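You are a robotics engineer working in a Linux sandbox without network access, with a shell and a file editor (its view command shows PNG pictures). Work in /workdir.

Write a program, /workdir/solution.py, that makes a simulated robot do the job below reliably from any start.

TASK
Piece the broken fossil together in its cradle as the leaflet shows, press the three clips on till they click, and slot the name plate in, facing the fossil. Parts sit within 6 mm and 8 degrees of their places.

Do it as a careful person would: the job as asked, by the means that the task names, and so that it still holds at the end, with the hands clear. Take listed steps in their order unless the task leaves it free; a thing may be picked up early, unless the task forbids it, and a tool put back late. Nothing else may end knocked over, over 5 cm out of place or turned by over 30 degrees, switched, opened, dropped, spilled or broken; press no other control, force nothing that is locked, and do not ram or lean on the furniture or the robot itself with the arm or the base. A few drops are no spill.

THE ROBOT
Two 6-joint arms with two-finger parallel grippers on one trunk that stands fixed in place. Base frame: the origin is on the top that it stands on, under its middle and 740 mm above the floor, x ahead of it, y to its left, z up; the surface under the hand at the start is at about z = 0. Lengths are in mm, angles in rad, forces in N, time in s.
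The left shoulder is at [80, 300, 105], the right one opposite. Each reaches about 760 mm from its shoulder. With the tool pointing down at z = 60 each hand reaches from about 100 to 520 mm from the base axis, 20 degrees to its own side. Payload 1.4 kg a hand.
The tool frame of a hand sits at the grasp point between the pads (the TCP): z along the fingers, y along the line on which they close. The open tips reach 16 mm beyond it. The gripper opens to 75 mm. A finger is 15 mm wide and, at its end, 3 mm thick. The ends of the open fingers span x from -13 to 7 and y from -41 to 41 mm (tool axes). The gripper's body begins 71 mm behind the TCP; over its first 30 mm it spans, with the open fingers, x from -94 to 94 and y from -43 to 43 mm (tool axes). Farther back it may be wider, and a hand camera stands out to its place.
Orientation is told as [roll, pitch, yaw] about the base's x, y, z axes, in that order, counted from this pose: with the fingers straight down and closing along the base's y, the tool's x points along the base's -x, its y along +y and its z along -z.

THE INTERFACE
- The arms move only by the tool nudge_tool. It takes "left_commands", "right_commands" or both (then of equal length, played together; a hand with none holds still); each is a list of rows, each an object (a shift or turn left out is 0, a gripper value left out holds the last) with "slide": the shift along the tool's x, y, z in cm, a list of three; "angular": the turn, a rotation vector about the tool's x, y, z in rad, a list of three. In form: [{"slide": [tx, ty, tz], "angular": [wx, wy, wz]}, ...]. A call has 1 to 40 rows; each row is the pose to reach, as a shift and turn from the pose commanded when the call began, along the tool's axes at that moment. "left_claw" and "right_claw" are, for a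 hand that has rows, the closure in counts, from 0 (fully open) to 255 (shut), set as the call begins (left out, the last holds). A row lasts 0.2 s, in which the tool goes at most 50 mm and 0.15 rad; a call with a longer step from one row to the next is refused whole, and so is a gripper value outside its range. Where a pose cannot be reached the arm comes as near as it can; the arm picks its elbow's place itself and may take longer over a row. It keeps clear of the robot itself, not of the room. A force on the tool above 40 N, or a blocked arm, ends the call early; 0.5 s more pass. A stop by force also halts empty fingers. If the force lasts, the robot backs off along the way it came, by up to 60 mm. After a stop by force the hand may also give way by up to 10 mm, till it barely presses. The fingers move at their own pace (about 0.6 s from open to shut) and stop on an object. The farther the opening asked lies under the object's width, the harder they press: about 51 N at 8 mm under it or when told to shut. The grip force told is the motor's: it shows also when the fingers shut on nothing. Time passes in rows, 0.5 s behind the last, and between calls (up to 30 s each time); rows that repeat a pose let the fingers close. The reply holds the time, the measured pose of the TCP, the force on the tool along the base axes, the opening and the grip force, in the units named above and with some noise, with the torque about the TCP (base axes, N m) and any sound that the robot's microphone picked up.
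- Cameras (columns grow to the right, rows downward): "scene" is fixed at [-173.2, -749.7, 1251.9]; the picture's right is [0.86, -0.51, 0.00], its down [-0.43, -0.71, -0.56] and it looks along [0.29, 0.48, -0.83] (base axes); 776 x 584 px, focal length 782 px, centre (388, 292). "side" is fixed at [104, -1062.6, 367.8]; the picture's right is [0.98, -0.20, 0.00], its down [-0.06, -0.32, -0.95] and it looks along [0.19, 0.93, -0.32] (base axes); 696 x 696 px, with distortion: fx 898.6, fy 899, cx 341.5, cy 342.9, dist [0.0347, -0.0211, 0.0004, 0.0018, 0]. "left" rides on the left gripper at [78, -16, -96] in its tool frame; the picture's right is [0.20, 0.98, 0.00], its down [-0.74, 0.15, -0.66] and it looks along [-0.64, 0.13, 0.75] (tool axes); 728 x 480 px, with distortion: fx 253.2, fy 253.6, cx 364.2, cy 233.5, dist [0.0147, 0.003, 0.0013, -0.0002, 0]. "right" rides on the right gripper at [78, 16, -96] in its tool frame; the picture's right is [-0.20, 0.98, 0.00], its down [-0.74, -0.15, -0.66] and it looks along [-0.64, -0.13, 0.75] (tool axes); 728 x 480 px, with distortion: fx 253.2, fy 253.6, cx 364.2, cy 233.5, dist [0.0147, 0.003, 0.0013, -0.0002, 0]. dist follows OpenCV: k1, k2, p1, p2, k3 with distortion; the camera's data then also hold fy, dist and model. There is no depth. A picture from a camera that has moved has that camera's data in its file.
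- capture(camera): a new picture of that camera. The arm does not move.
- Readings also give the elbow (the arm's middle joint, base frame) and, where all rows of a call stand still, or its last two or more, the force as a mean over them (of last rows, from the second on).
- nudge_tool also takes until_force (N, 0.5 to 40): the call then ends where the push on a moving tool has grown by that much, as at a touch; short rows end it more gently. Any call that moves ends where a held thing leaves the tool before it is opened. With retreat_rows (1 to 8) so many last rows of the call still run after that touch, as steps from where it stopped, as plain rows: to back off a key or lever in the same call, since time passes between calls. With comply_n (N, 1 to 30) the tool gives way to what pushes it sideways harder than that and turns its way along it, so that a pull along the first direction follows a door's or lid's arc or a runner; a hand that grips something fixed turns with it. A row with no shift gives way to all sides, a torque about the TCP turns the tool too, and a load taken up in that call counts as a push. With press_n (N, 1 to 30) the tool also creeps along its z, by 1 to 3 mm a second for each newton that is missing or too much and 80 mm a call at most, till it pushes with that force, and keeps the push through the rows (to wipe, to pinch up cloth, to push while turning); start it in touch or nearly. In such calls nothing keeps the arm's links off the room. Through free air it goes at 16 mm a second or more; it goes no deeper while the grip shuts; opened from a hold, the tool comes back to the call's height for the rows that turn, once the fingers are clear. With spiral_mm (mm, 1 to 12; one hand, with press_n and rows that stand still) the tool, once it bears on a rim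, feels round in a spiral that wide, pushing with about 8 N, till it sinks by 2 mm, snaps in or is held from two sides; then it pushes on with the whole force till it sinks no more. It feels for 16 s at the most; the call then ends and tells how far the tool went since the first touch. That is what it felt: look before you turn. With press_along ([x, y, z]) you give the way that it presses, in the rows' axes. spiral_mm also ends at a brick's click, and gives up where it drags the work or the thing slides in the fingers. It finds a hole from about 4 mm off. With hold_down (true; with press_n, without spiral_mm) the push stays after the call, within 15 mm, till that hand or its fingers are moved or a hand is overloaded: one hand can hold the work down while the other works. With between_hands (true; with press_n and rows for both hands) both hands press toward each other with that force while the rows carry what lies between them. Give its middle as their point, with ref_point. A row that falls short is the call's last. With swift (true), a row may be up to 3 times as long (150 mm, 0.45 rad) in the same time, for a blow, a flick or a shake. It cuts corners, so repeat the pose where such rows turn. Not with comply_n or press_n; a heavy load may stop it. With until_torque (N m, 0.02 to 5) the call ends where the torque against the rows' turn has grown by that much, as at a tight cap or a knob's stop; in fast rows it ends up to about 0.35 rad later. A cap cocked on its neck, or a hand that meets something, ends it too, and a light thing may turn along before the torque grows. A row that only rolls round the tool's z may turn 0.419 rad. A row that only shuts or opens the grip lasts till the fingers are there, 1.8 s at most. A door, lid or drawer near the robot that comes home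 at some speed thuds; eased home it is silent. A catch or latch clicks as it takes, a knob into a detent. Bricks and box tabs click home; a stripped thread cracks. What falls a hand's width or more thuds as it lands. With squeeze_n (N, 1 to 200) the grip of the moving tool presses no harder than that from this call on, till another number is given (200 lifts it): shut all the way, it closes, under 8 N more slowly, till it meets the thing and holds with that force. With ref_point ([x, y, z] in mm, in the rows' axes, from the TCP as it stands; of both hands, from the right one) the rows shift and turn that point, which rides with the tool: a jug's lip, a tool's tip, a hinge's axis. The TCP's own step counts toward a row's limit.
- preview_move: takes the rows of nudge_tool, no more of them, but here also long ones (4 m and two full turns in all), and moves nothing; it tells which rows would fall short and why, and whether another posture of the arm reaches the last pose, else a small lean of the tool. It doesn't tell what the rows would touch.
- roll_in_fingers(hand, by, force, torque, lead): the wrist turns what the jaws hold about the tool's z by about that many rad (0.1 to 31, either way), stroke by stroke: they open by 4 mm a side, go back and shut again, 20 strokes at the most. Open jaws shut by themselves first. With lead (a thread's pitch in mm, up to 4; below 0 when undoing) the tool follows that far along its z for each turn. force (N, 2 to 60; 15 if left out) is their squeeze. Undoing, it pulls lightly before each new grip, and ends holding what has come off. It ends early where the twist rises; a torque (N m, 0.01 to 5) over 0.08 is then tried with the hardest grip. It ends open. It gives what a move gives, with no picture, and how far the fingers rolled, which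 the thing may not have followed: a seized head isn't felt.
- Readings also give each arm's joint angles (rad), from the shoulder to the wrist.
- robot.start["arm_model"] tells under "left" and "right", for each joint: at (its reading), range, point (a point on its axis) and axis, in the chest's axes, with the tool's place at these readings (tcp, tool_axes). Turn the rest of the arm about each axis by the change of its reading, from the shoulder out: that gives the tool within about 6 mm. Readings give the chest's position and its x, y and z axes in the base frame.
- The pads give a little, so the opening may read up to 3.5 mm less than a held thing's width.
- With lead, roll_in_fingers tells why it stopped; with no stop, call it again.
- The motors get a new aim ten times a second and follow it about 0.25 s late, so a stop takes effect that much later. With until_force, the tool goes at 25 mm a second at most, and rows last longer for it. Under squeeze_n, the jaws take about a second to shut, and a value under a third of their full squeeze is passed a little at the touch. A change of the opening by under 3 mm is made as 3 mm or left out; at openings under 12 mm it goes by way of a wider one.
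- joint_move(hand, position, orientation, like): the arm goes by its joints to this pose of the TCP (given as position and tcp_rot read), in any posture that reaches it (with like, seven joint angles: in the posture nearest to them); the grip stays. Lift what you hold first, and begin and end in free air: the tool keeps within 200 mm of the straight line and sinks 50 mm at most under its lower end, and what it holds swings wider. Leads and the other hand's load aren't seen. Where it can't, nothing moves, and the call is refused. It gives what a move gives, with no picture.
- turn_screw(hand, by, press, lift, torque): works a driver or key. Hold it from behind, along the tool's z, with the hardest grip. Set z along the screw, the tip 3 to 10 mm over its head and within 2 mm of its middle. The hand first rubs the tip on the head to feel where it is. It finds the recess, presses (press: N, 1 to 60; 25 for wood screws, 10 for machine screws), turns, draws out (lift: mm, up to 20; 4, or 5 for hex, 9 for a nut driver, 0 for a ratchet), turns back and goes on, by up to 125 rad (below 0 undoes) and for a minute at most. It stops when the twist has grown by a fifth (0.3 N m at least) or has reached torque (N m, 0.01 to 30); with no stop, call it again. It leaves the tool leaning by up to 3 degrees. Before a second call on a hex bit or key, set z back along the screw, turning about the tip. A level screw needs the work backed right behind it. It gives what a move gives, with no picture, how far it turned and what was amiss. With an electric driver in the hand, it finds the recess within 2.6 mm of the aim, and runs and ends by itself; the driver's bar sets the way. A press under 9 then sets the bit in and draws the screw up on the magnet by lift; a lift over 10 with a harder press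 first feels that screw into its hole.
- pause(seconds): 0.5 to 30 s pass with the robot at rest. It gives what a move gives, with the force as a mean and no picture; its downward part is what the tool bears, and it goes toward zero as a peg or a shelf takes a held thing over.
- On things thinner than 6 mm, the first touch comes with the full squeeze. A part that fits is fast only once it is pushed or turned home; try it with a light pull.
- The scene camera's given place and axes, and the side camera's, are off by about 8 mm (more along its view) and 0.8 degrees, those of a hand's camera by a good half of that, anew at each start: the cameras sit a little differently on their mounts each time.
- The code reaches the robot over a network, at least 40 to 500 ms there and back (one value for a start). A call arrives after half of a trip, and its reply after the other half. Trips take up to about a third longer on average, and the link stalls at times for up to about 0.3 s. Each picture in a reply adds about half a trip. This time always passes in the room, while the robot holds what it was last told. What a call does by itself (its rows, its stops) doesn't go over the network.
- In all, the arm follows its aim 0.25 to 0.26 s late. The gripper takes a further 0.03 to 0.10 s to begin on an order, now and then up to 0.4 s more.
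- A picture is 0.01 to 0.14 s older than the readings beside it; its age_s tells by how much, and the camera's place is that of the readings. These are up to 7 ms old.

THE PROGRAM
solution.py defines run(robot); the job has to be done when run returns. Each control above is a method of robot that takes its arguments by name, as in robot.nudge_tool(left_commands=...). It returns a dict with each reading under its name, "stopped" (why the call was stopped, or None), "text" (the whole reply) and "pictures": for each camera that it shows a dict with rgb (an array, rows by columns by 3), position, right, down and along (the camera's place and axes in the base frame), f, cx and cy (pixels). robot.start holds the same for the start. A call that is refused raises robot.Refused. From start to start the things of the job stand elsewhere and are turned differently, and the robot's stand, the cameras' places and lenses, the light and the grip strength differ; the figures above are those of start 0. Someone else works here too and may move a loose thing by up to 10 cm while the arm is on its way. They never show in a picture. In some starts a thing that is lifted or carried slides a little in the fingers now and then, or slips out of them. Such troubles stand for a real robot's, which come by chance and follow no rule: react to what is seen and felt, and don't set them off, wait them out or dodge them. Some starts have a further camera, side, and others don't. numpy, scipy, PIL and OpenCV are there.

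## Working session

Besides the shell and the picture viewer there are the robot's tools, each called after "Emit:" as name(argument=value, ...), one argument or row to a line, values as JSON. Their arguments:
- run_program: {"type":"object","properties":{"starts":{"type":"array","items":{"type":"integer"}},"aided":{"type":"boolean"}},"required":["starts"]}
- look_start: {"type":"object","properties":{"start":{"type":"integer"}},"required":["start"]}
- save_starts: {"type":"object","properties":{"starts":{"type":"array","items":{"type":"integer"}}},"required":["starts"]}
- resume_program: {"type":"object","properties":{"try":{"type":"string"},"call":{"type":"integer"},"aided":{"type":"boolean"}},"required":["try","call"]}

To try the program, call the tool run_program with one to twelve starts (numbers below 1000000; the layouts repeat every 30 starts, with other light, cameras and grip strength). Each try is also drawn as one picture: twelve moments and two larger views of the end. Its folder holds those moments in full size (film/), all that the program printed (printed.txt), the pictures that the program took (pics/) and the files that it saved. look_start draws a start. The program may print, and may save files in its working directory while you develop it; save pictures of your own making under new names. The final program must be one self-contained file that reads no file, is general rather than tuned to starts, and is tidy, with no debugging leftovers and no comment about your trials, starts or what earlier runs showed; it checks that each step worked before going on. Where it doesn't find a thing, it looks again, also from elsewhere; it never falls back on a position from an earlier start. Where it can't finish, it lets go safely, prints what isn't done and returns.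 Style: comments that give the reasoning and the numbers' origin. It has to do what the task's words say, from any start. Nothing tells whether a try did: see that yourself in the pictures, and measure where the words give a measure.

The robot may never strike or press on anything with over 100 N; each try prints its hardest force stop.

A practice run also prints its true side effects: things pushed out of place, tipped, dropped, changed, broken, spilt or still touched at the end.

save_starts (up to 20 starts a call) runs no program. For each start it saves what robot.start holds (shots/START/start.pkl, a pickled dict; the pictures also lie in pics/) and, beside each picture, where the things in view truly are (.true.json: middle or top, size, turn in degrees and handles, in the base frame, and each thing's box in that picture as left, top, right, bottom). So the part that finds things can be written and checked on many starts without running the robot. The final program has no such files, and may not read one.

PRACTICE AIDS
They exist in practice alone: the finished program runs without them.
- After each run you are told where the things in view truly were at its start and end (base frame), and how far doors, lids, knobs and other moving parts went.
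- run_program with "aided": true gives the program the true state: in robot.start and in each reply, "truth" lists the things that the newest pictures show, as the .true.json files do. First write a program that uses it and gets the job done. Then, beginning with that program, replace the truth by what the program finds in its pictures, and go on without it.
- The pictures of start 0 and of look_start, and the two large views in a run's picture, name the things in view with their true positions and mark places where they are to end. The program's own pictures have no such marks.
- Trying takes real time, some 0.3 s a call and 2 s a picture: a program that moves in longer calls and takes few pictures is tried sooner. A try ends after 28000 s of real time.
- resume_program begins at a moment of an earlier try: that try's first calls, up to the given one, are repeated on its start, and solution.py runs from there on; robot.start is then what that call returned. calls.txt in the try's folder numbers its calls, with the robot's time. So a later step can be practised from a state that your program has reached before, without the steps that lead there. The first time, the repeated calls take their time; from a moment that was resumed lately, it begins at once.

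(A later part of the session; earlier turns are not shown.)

```bash
cd /workdir && wc -l src/*.py && cat src/e_scene.py
```

```text
   164 src/a_geometry.py
   209 src/b_shapes.py
   185 src/c_vision.py
   161 src/d_state.py
   590 src/e_scene.py
   351 src/f_planning.py
   118 src/g_motion.py
   546 src/h_job.py
  2324 total


def ramp(v, low, high):
    return np.clip((v - low) / (high - low), 0, 1)


PATTERN_STEP, PATTERN_YAWS = 1.3, np.radians(np.arange(0, 360, 10))


def top_patterns():
    """The pieces' tops as seen from above at each yaw: masks, and patterns of length 1 and mean 0."""
    x, y = np.meshgrid(*[np.arange(-62, 63) / 3 * PATTERN_STEP] * 2)
    masks, patterns = [], []
    for k, yaw in itertools.product(range(9), PATTERN_YAWS):
        u, v = x * math.cos(yaw) + y * math.sin(yaw), y * math.cos(yaw) - x * math.sin(yaw)
        w = half_width(u + PIECE_X[k])
        f = abs(v / w)
        bowed = u + PIECE_X[k] - 0.5 * w * f * f
        arc = np.array(SEPTA)[np.searchsorted(np.add(SEPTA[1:], SEPTA[:-1]) / 2, bowed)]
        white = (abs(bowed - arc) < 0.06 * w) | (f > BORDER) | (f > CENTRE_LINES[1]) & (f < CENTRE_LINES[0])
        on = (f < 1) & (u - v * CUTS[k] > -PIECE_LENGTH[k] / 2) & (u - v * CUTS[k + 1] < PIECE_LENGTH[k] / 2)
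        pattern = cv2.GaussianBlur(np.where(f > BEVEL, 0.45, np.where(white, 1, 0.62)), (0, 0), 2.2)[2::3, 2::3]
        on = on[2::3, 2::3]
        masks.append(on.ravel())
        patterns.append(unit((on * (pattern - pattern[on].mean())).ravel()))
    return np.array(masks, np.float32).T, np.array(patterns, np.float32).T


PATTERN_MASKS, PATTERNS = top_patterns()
# A fit's quality: a thing in view gives 0.5 to 0.9, a bare background under 0.25. Between the fingers
# or under them, their shadows take some of it away.
SEEN, SHADED, ABSENT = 0.45, 0.34, 0.28
TABLE_X, TABLE_Y = (0, 560), (-680, 680)  # where the hands can reach things
POLE = np.array([15.0, 0.0])  # the scene camera's, between the arms
POSTS = np.array([POLE, arm_foot(1)[:2], arm_foot(-1)[:2]])  # dark like pieces; within 85 mm nothing can be taken
ASLANT = [turn(0.4 * rz(a)[:, 0]) for a in np.arange(6) * np.pi / 3]  # a piece that leans on a board's edge
Sighting = collections.namedtuple("Sighting", "score part middle T S fit view")


def facing(downs):
    """For each direction, a turn that makes it point down."""
    levels = unit(np.cross(downs, np.ones(3)))
    return [np.array([level, np.cross(level, down), np.negative(down)]) for level, down in zip(levels, downs)]


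def rests(shape):
    """The turns in which a part can lie on level ground: a clip on its legs, back or side, a piece on any face."""
    return facing([-UP, UP, (1, 0, 0)] if shape is CLIP else [-UP, (0, 1, 0), (0, -1, 0)] if shape is PLATE
                  else [-UP, UP, *shape.normals[[0, 1, 2, 12]]])


# Wedged against a rim or the cradle it can lie anyhow: 60 turns, spread evenly by the golden angle.
WEDGED = facing([rz(2.4 * k) @ ry(math.asin((k - 29.5) / 30))[:, 0] for k in range(60)])


def laid(shape, R):
    """The pose with the turn R in which a shape lies on the ground, its middle over the origin."""
    return pose(R, -np.r_[(R @ shape.centre)[:2], (shape.corners @ R[2]).min()])


def rim_contrast(view, C, picture, shape, T, shifts):
    """How much a picture changes across a shape's rim, for each shift of its pose T. The picture holds three
    colours, and the weights of a pixel outside the rim and inside it."""
    middle = shifts.mean(0)
    outline = Outline(view, shape, inv(C) @ shift(*middle) @ T, [])
    rim = np.flatnonzero(outline.outward)
    rim = rim[::1 + len(rim) // 40]
    if len(rim) < 10:
        return np.zeros(len(shifts))
    uv = view.pixels(outline.points[rim] + ((shifts - middle) @ C[:3, :3])[:, None])
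    outer, inner = (cv2.remap(picture, (uv + s * outline.normal[rim] * outline.outward[rim, None]).astype(np.float32),
                              None, cv2.INTER_LINEAR) for s in (3.5, -3.5))
    step = np.tanh(1.5 * np.linalg.norm((outer - inner)[..., :3], axis=2))
    return (step * outer[..., 3] * inner[..., 4]) @ outline.weight[rim] / outline.weight[rim].sum()


class Scene:
    """The things of the job, and how pictures find and follow them."""

    def __init__(self, start):
        kalman = self.kalman = Filter()
        self.arms = [Arm(name, start, kalman) for name in SIDES]
        self.fingers = Thing(kalman, "fingers", "fingers", None)
        self.cradle = Thing(kalman, "cradle", "cradle", CRADLE)
        self.boards = [Thing(kalman, "board", "board", BOARD) for _ in range(2)]
        self.stand = Thing(kalman, "stand", "stand", STAND)
        self.pieces = [Thing(kalman, f"piece {9 - k} from the wide end", "piece", PIECES[k]) for k in range(9)]
        self.clips = [Thing(kalman, f"clip {k + 1}", "clip", CLIP) for k in range(3)]
        self.plate = Thing(kalman, "name plate", "plate", PLATE)
        self.parts = self.pieces + self.clips + [self.plate]
        self.tints = {arm: [] for arm in self.arms}
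        self.update(start)

    def found(self):
        return [t for t in [self.cradle, *self.boards, self.stand, *self.parts]
                if t.T is not None and not (isinstance(t.parent, Thing) and t.parent.T is None)]

    def small_things(self):
        return [t for t in self.found() if t not in [self.cradle, *self.boards]]

    def loose(self, kind):
        """The parts of a kind that are neither home nor in a hand, found or not."""
        return [t for t in self.parts if t.kind == kind and not t.done and not isinstance(t.parent, Arm)]

    def held(self, arm):
        return next((t for t in self.parts if t.parent is arm), None)

    def forget(self, ground):
        """A board or the cradle is lost, with what sits loosely in it."""
        for rider in [self.stand, *self.parts]:
            if rider.parent is ground and not rider.done:
                rider.lose()
        ground.lose()

    def forget_all(self):
        """A wrong match can spoil what is known of the arms, and with it all else. What is home or held stays so."""
        for part in self.loose("piece") + self.loose("clip") + self.loose("plate"):
            part.lose()
        for ground in [self.cradle, *self.boards]:
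            self.forget(ground)
        for arm in self.arms:
            arm.forget()
            if self.held(arm):
                self.held(arm).loosen(spread(0.02, 2))

    def update(self, reply):
        self.readings = {arm: arm.reading(reply) for arm in self.arms}
        self.recall(self.readings)

    def recall(self, readings):
        for arm in self.arms:
            arm.take(*readings[arm])

    def replay(self, views):
        """Goes through views with the arms as they stood in each."""
        for view in views:
            self.recall(view.readings)
            yield view
        self.recall(self.readings)

    def floor(self, points):
        """The height of the table, a board, the cradle or a rim under each of the points."""
        flat = np.atleast_2d(points) * [1, 1, 0]
        height = np.zeros(len(flat))
        for thing, top in [(self.cradle, DECK)] + [(board, BOARD_FLOOR) for board in self.boards]:
            if thing.T is not None:
                beyond = (abs(apply(inv(thing.T), flat)) - thing.shape.high)[:, :2].max(1)
                height[beyond < 0] = top + 3
                height[beyond < -5] = top
        return height

    def resting(self, part, T, yaw, sideways):
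        """Sets a pose down on what lies under it. Gives the pose and its covariance: on level ground only
        yaw and sideways shift are in doubt, on a rim or the cradle also tilt and height."""
        corners = apply(T, part.shape.corners)
        lowest = corners[:, 2].min()
        feet = np.vstack([corners[corners[:, 2] < lowest + 12] + (x, y, 0) for x in (-3, 3) for y in (-3, 3)])
        heights, middle = self.floor(feet), feet.mean(0)
        level = np.ptp(heights) == 0 and heights[0] < DECK and abs(T[2, :3]).max() > 0.999
        height = (heights.min() + np.median(heights)) / 2
        if part.kind != "piece":  # it is long enough to bridge a step, and slopes with it
            spans = (feet - middle)[:, :2]
            dx, dy = np.linalg.solve(spans.T @ spans + 100 * len(feet) * np.eye(2), spans.T @ heights)
            T, height = pose(turn((dy, -dx, 0)), middle) @ shift(*-middle) @ T, heights.mean()
        S = (spread((0.004, 0.004, yaw), (sideways, sideways, 0.25)) if level
             else spread(max(yaw, 0.1), max(sideways, 4)))
        turned = adjoint(pose(T[:3, :3].T))
        return shift(0, 0, height - lowest) @ T, turned @ S @ turned.T

    # Following things whose poses are roughly known

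    def in_camera(self, view, thing):
        """A thing's expected pose in the camera's frame, its covariance, and its change with the state."""
        (C, by_camera), (T, by_thing) = view.arm.camera(), thing.placed()
        T = inv(C) @ T
        J = by_thing - adjoint(inv(T)) @ by_camera
        # A thing may look a pixel too large or too small, and so too near or too far. A held one looks
        # the same in each picture, so its errors do not average out.
        ray = inv(T)[:3, 3] - thing.shape.centre
        pixels = 3 if thing.parent is view.arm and thing is not self.fingers else 1
        ray = np.r_[0, 0, 0, ray] * pixels * np.linalg.norm(ray) / (view.focal[0] * thing.shape.radius)
        return T, J @ self.kalman.P @ J.T + spread(0.001, 0.12) + np.outer(ray, ray), J

    def hands(self, view):
        C = inv(view.arm.camera()[0])
        return [(hand_shape(round(arm.opening), arm.side), C @ arm.where()) for arm in self.arms]

    def around(self, view, but):
        """Everything but one thing, placed in the camera's frame."""
        C = inv(view.arm.camera()[0])
        placed = [(t.shape, C @ t.where()) for t in self.found() if t is not but]
        return placed if but is self.fingers else placed + self.hands(view)

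    def fit(self, view, thing, moved=0):
        T, S, _ = self.in_camera(view, thing)
        return Fit(view, thing.shape, T, S + moved, self.around(view, thing))

    def accept(self, view, thing, fit):
        """The Kalman update. The fit has already weighed the picture against the expectation."""
        for _ in range(3):
            T, S, J = self.in_camera(view, thing)
            gain = np.linalg.solve(S, J @ self.kalman.P).T
            x = change(T, fit.T)
            self.kalman.correct(gain @ x)
            if np.linalg.norm(x[:3]) < 0.02 and np.linalg.norm(x[3:]) < 8:
                break
        P = self.kalman.P - gain @ (S - np.linalg.inv(np.linalg.inv(S) + fit.H)) @ gain.T
        self.kalman.P = (P + P.T) / 2

    def in_sight(self, view, thing, fit):
        """Does enough of a thing's outline show to judge by? That is about its own width in the picture."""
        span = thing.shape.radius * view.focal[0] / np.linalg.norm(apply(fit.T, thing.shape.centre))
        return fit.length >= min(max(80, 2 * span), 400)

    def shows(self, view, thing):
        """True if a view shows a thing where it is expected, False if it should but does not, else None."""
        fit = self.fit(view, thing)
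        if not self.in_sight(view, thing, fit) or ABSENT < fit.quality < SEEN:
            return None
        return bool(fit.quality >= SEEN)

    def follow(self, view, thing, moved=None, enough=SEEN):
        """The same, but the thing is also measured. `moved` is the covariance of a push or slip, which is
        believed only if the picture then fits clearly better."""
        fit = self.fit(view, thing)
        if not self.in_sight(view, thing, fit):
            return None
        if moved is not None:
            other = self.fit(view, thing, moved)
            clearly = 0.14 if thing is self.plate and thing.parent is view.arm else 0.07  # edge on, it fits any edge
            if other.quality > max(enough, fit.quality + clearly) and other.length > 0.7 * fit.length:
                thing.loosen(moved)
                fit = other
        if fit.quality < enough:
            return False if fit.quality < ABSENT else None
        self.accept(view, thing, fit)
        return True

    def see_fingers(self, view):
        """The fingers' outline tells how the camera sits on its mount."""
        self.fingers.shape = finger_shape(view.arm.opening)
        self.fingers.put(np.eye(4), spread(0.003, 0.2), view.arm)
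        self.follow(view, self.fingers)
        self.fingers.put(None)

    def calibrate(self, pairs):
        """Follows things through views, given as pairs (view, thing). The fullest and nearest sights come
        first and each helps the next: a fit to a mere corner goes wrong unless the arm is well known by then."""
        ranks = {}
        for view, thing in pairs:
            for _ in self.replay([view]):
                T = inv(view.arm.camera()[0]) @ thing.where()
                distance = np.linalg.norm(apply(T, thing.shape.centre))
                if distance < 260 + thing.shape.radius:
                    ranks[view, thing] = distance / 1000 - view.inside(view.pixels(apply(T, thing.shape.skin))).mean()
        for view, thing in sorted(ranks, key=ranks.get):
            for _ in self.replay([view]):
                self.follow(view, thing)

    # Finding things

    def bare(self, view, known):
        """The pixels that show neither the hands nor the known things."""
        C = inv(view.arm.camera()[0])
        return ~(view.paint(self.hands(view), 8) | view.paint([(t.shape, C @ t.where()) for t in known], 3))

    def hues(self, view):
        """Pictures of log(red / green) and log(green / blue), less the table's own, which takes out the cast."""
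        return -np.diff(np.log(view.image + 4)) - np.median(self.tints[view.arm], 0).astype(np.float32)

    def note_tint(self, view):
        """Nothing large in view is less yellow than the table."""
        hues = -np.diff(np.log(view.image[:200:4, ::4] + 4))[self.bare(view, [])[:200:4, ::4]]
        self.tints[view.arm].append(np.median(hues[hues.sum(1) <= np.percentile(hues.sum(1), 35)], 0))

    def from_above(self, view, picture, z, xs, ys):
        return view.flatten(picture.astype(np.float32), inv(view.arm.camera()[0]) @ shift(0, 0, z), xs, ys)

    def find_large(self, views, thing, z, features, template, yaws):
        """Slides a top view of the cradle or a board over the pictures, and fits the best matches. Gives the
        view in which it was found, if any."""
        step, matches, tries = 6, [], []
        xs, ys = np.arange(-130, 760, step), np.arange(-800, 800, step)
        x, y = np.meshgrid(*[np.arange(-32, 33) * step] * 2)
        templates = [template(x * math.cos(a) + y * math.sin(a), y * math.cos(a) - x * math.sin(a)).astype(np.float32)
                     for a in yaws]
        others = [t for t in self.found() if t.parent is None and t not in self.parts]
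        for view in self.replay(views):
            eye = view.arm.camera()[0][:3, 3]
            near = ys[abs(ys - eye[1]) < 480]
            seen = self.from_above(view, features(self.hues(view)) * self.bare(view, others)[..., None], z, xs, near)
< truncated lines 302-377 >
...[..., 1] - hues[..., 0], 0.14, 0.28), 0.5 * ramp(view.image[..., 1], 215, 235))
            match = cv2.morphologyEx(match, cv2.MORPH_CLOSE, np.ones((5, 5)))
        else:  # dark, and not red like the felt
            match = ramp(view.lightness(), 0.68, 0.52) * ramp(hues[..., 0], 0.35, 0.2)
        return (2 * match - 1) * self.bare(view, known)

    def blobs(self, view, colours):
        """The places where a colour map is densest, at half the height of a part on what lies there."""
        eye, z = view.arm.camera()[0][:3, 3], 20.0
        xs = np.arange(*TABLE_X, 2.0)
        ys = np.arange(max(TABLE_Y[0], eye[1] - 330), min(TABLE_Y[1], eye[1] + 330), 2.0)
        density = cv2.GaussianBlur(np.maximum(self.from_above(view, colours, z, xs, ys), 0), (0, 0), 5.5)
        rows, columns = np.nonzero((density == cv2.dilate(density, np.ones((19, 19)))) & (density > 0.3))
        rays = [r for r in np.c_[xs[columns], ys[rows], np.full(len(rows), z)] - eye if np.linalg.norm(r) < -1.8 * r[2]]
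        places = [eye + r * (self.floor(eye + r)[0] + 11 - eye[2]) / r[2] for r in rays]
        return [place for place in places if np.linalg.norm(POSTS - place[:2], axis=1).min() > 85]

    def far_limit(self, part):
        """Beyond this x a part cannot have fallen. The leaflet stands there, whose drawings look like parts."""
        placed = [(t.shape, t.where()) for t in self.found()] + [(part.shape, part.last_seen)]
        return max([425] + [apply(T, shape.corners)[:, 0].max() + 10 for shape, T in placed if T is not None])

    def unexplained(self, views, part):
        """The places where most views show the colour of a part, though nothing is known there. Beyond the far
        limit three views must agree closely: a drawing on the leaflet seems to lie elsewhere from each side."""
        def votes(place, reach):
            return sum(np.linalg.norm(place - spot) < reach for spot in spots)

        known, limit, places = self.small_things(), self.far_limit(part), []
        spots = [spot for view in self.replay(views)
                 for spot in self.blobs(view, self.colour_map(view, part.kind, known))]
        for spot in sorted(spots, key=lambda p: -votes(p, 20)):
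            if (spot[0] < limit or votes(spot, 8) >= 3) and all(np.linalg.norm(spot - p) > 50 for p in places):
                places.append(spot)
        return places[:4]

    def try_pose(self, view, part, T, S):
        """Fits a part at a guessed pose, and leaves what is known of it as it was."""
        C, J = view.arm.camera()
        T = inv(C) @ T
        J = adjoint(inv(T)) @ J
        return Fit(view, part.shape, T, S + J @ self.kalman.P @ J.T, self.around(view, part))

    def read_top(self, view, place, tilt):
        """Which piece's top shows near a place? Gives (likeness, piece, pose) for each."""
        C, plane = view.arm.camera()[0], pose(tilt, place) @ shift(0, 0, 9)
        steps = np.arange(-32, 33) * PATTERN_STEP
        grey = cv2.GaussianBlur(view.image.mean(2), (0, 0), 0.6 * view.focal[0] / np.linalg.norm(place - C[:3, 3]))
        top = np.sqrt(view.flatten(grey, inv(C) @ plane, steps, steps))
        patches = np.lib.stride_tricks.sliding_window_view(top - top.mean(), (41, 41)).reshape(625, -1)
        variance = (patches * patches) @ PATTERN_MASKS - (patches @ PATTERN_MASKS) ** 2 / PATTERN_MASKS.sum(0)
        likeness = ((patches @ PATTERNS) / np.sqrt(np.maximum(variance, 1))).reshape(25, 25, 9, -1)
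        guesses = []
        for k, piece in enumerate(self.pieces):
            row, column, yaw = np.unravel_index(likeness[:, :, k].argmax(), likeness[:, :, k].shape)
            T = plane @ pose(rz(PATTERN_YAWS[yaw]), (steps[column + 20], steps[row + 20], -20))
            guesses.append((likeness[:, :, k].max(), piece, T))
        return guesses

    def match_silhouette(self, view, colours, place, part, rest):
        """The pose in a way of resting whose silhouette covers a colour map best: (score, part, pose)."""
        eye, step, best = view.arm.camera()[0][:3, 3], 1.5, []
        seen = self.from_above(view, colours, place[2], *(place[k] + np.arange(-72, 73) * step for k in (0, 1)))
        for yaw in np.radians(np.arange(0, 360, 8)):
            T = shift(*(place - 11 * UP)) @ laid(part.shape, rz(yaw) @ rest)
            silhouette = np.zeros((85, 85), np.uint8)
            for hull in part.shape.hulls:
                rays = apply(T, hull) - eye
                flat = (eye + rays * (place[2] - eye[2]) / rays[:, 2:] - place)[:, :2] / step + 42
                cv2.fillConvexPoly(silhouette, cv2.convexHull((flat * 8).astype(np.int32)), 1, shift=3)
            template = (1.4 * silhouette - 0.4 * cv2.dilate(silhouette, np.ones((7, 7), np.uint8))).astype(np.float32)
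            _, score, _, (column, row) = cv2.minMaxLoc(cv2.matchTemplate(seen, template, cv2.TM_CCORR))
            best.append((score / abs(template).sum(), part, shift((column - 30) * step, (row - 30) * step, 0) @ T))
        return max(best, key=lambda g: g[0])

    def sightings(self, view, kind, known, thorough=False, near=None):
        """The loose parts of a kind that a view may show besides the known things."""
        colours, seen, loose = self.colour_map(view, kind, known), [], self.loose(kind)
        for place in self.blobs(view, colours):
            if near is not None and np.linalg.norm(place - near) > loose[0].shape.radius:
                continue
            if kind == "clip":
                guesses = [self.match_silhouette(view, colours, place, loose[0], rest) for rest in rests(CLIP)]
            else:
                guesses = [g for tilt in [np.eye(3)] + ASLANT * thorough for g in self.read_top(view, place, tilt)
                           if g[1] in loose]
                guesses = sorted(guesses, key=lambda g: -g[0])[:8 if thorough else 4]
                guesses = [g for g in guesses if g[0] > guesses[0][0] - 0.17]
            fitting = {}
            for likeness, part, T in guesses:
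                if likeness > 0.28:
                    T, S = self.resting(part, T, 0.08, 2.5)
                    fit = self.try_pose(view, part, T, S)
                    if fit.quality > SEEN and fit.length > 110:
                        middle = apply(view.arm.camera()[0] @ fit.T, part.shape.centre)
                        sighting = Sighting(likeness + 2 * fit.quality - 1.2, part, middle, T, S, fit, view)
                        fitting[likeness * fit.quality * math.sqrt(fit.length)] = sighting
            # A clip's bar fits in any way of resting; the right one explains more of its outline.
            seen += [fitting[key] for key in sorted(fitting, reverse=True)[:1 if kind == "clip" else None]]
        return seen

    def search(self, views, kind, thorough=False):
        """Looks for the parts of a kind that are not found. All sightings of a spot vote on which part is there."""
        loose, spots = self.loose(kind), []
        missing = [t for t in loose if t.T is None]
        if not missing:
            return
        known = self.small_things()
        for view in self.replay(views):
            for new in self.sightings(view, kind, known, thorough):
                spot = next((s for s in spots if np.linalg.norm(s[0].middle - new.middle) < 20), None)
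                if spot is None:
                    spots.append([new])
                else:
                    spot.append(new)
        votes = np.zeros((len(spots), len(loose)))
        for (i, spot), (j, part) in itertools.product(enumerate(spots), enumerate(loose)):
            votes[i, j] = np.linalg.norm([max(s.score, 0) for s in spot if s.part.shape is part.shape])
        # A spot that looks clearly more like a piece known elsewhere is left alone.
        votes *= (votes > 0.25) & (votes > 0.7 * votes.max(1, initial=0)[:, None]) & [t in missing for t in loose]
        for i, j in sorted(zip(*linear_sum_assignment(-votes)), key=lambda pair: -votes[pair]):
            part = loose[j]
            if votes[i, j] > 0:
                best = max((s for s in spots[i] if s.part.shape is part.shape), key=lambda s: s.score)
                if all(clearance(part.shape, best.T, t.shape, t.where(), 1) > -4 for t in loose if t.T is not None):
                    part.put(best.T, best.S)
                    for view in self.replay([best.view]):
                        self.accept(view, part, best.fit)
                    self.calibrate((view, part) for view in views if view is not best.view)

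    def news(self, view, kind):
        """A view without what known things explain: else the edges of cradle and boards add up to any outline.
        It also marks the pixels that have the colour of a kind of part: brass, grey or dark grey."""
        grounds, fresh = [t for t in [self.cradle, *self.boards] if t.T is not None], copy.copy(view)
        usable, hues = self.bare(view, self.small_things()).astype(np.uint8), self.hues(view)
        usable[round(view.size[1]):] = 0
        for outline in (Outline(view, ground.shape, self.in_camera(view, ground)[0], []) for ground in grounds):
            if outline.length:
                along = 3 * outline.normal[:, ::-1] * [-1, 1]
                dashes = np.stack([outline.uv - along, outline.uv + along], 1)[outline.edges(2.5, 1)[1][:, 0] > 0.3]
                cv2.polylines(usable, dashes.round().astype(np.int32), False, 0, 5)
        fresh.usable = usable > 0
        fresh.own = hues[..., 1] - hues[..., 0] > 0.14 if kind == "clip" else hues.sum(2) < 0.4
        if kind == "piece":
            fresh.own &= view.lightness() < 0.8
        return fresh

    def scan(self, views, fresh, part, spots, turns, yaws):
        """Slides a part's silhouette over spots on the ground, in each turn and at each yaw. Gives the poses along
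        whose rim the colour changes most in all views together, the best first, and each spot's best score."""
        sights, guesses, best = [], [], np.zeros(len(spots))
        for view, new in zip(self.replay(views), fresh):
            picture = np.dstack([np.log(cv2.GaussianBlur(view.image, (0, 0), 1.2) + 10), new.usable,
                                 new.usable * (0.5 + 0.5 * new.own)])
            sights.append((view, view.arm.camera()[0], picture.astype(np.float32)))
        corner = spots.min(0) - 60
        ground = self.floor(corner + np.mgrid[:262, :262, :1].reshape(3, -1).T).reshape(262, 262)
        for R in turns:
            found = []
            for yaw in np.arange(yaws) * 2 * np.pi / yaws:
                T = laid(part.shape, rz(yaw) @ R)
                skin = apply(T, part.shape.skin[::3])
                rows, columns = ((spots - corner)[:, None, :2] + skin[:, :2]).astype(int).T
                at = np.c_[spots[:, :2], (ground[rows, columns] - skin[:, 2:]).max(0)]  # so high that it just touches
                scores = sum(rim_contrast(*sight, part.shape, T, at) for sight in sights)
                found.append((scores.max(), shift(*at[scores.argmax()]) @ T))
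                best = np.maximum(best, scores)
            guesses += sorted(found, key=lambda g: -g[0])[:yaws // 4]
        return [T for _, T in sorted(guesses, key=lambda g: -g[0])[:48]], best

    def judge(self, views, fresh, part, T, S):
        """Fits a guessed pose to one view after the other. Gives how well the result fits their news, and the pose."""
        for view in self.replay(views):
            T, S = view.arm.camera()[0] @ self.try_pose(view, part, T, S).T, S / 2 + spread(0.03, 1)
        fits = [self.try_pose(view, part, T, spread(0.04, 2)) for view in self.replay(fresh)]
        lengths = np.array([min(fit.length, 120) for fit in fits])
        inside = np.concatenate([v.own[v.paint([(part.shape, fit.T)], 0) & v.usable] for v, fit in zip(fresh, fits)])
        plausible = inside.sum() > (0.5 if part.kind == "clip" else 0.7) * len(inside)  # glare takes some of the hue
        return plausible * lengths @ [fit.quality for fit in fits] / max(lengths.sum(), 240), T

    def search_fallen(self, views, part, place):
        """Looks within 70 mm of a place for a part that may lie anyhow. Its faces look much alike, so a pose
        counts only if it fits in views from several sides."""
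        spots = place + np.mgrid[-70:71:2.5, -70:71:2.5, :1].reshape(3, -1).T
        spots[:, 0] = np.minimum(spots[:, 0], max(self.far_limit(part), place[0] + 10))
        fresh = [self.news(view, part.kind) for view in self.replay(views)]
        guesses, promise = self.scan(views, fresh, part, spots, rests(part.shape), 30)
        tries = [self.judge(views, fresh, part, *self.resting(part, T, 0.1, 2.5)) for T in guesses]
        if max(score for score, _ in tries) < 0.75:
            guesses, _ = self.scan(views, fresh, part, spots[np.argsort(-promise)[:400]], WEDGED, 20)
            tries += [self.judge(views, fresh, part, T, spread(0.15, 3)) for T in guesses]
        score, T = max(tries, key=lambda t: t[0])
        # The plate's edges are crisp, and the leaflet is full of boxes like it, so it has to fit better.
        if score > (0.6 if part is self.plate else SEEN):
            # The plate's outline is the same upside down. It is taken to have fallen by the shorter turn.
            if part is self.plate and part.last_seen is not None:
                flipped = T @ pose(ry(np.pi), 2 * PLATE.centre)
                T = min(T, flipped, key=lambda way: np.linalg.norm(change(part.last_seen, way)[:3]))
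            part.put(T, spread(0.04, 2))
            self.calibrate((view, part) for view in views)

    def confirm(self, view, part):
        """Does a close view show this very part where it is expected? No other guess may fit better."""
        nudged = spread(0.02, 1) * (part.parent is None)  # in its stand, the plate goes with the board
        fit = self.fit(view, part, nudged)
        # From above the plate shows nearly edge on, and a toppled piece is dark against its own shadow.
        faint = part.kind == "plate" or part.kind == "piece" and part.where()[2, 2] < 0.8
        if fit.quality < (SHADED if faint else SEEN):
            return False
        if part.kind != "plate":
            middle = apply(view.arm.camera()[0] @ fit.T, part.shape.centre)
            T, part.T = part.T, None
            rivals = self.sightings(view, part.kind, self.small_things(), near=middle)
            part.T = T
            corners = apply(fit.T, part.shape.corners)[:, None]
            for rival in rivals:
                apart = np.linalg.norm(corners - apply(rival.fit.T, rival.part.shape.corners), axis=2).min(1).max()
                explains_more = rival.fit.quality * rival.fit.length > fit.quality * fit.length
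                if rival.fit.quality > fit.quality + 0.05:
                    if rival.part.shape is not part.shape or apart > 5 and explains_more:
                        return False
        part.loosen(nudged)
        self.accept(view, part, fit)
        return True
```

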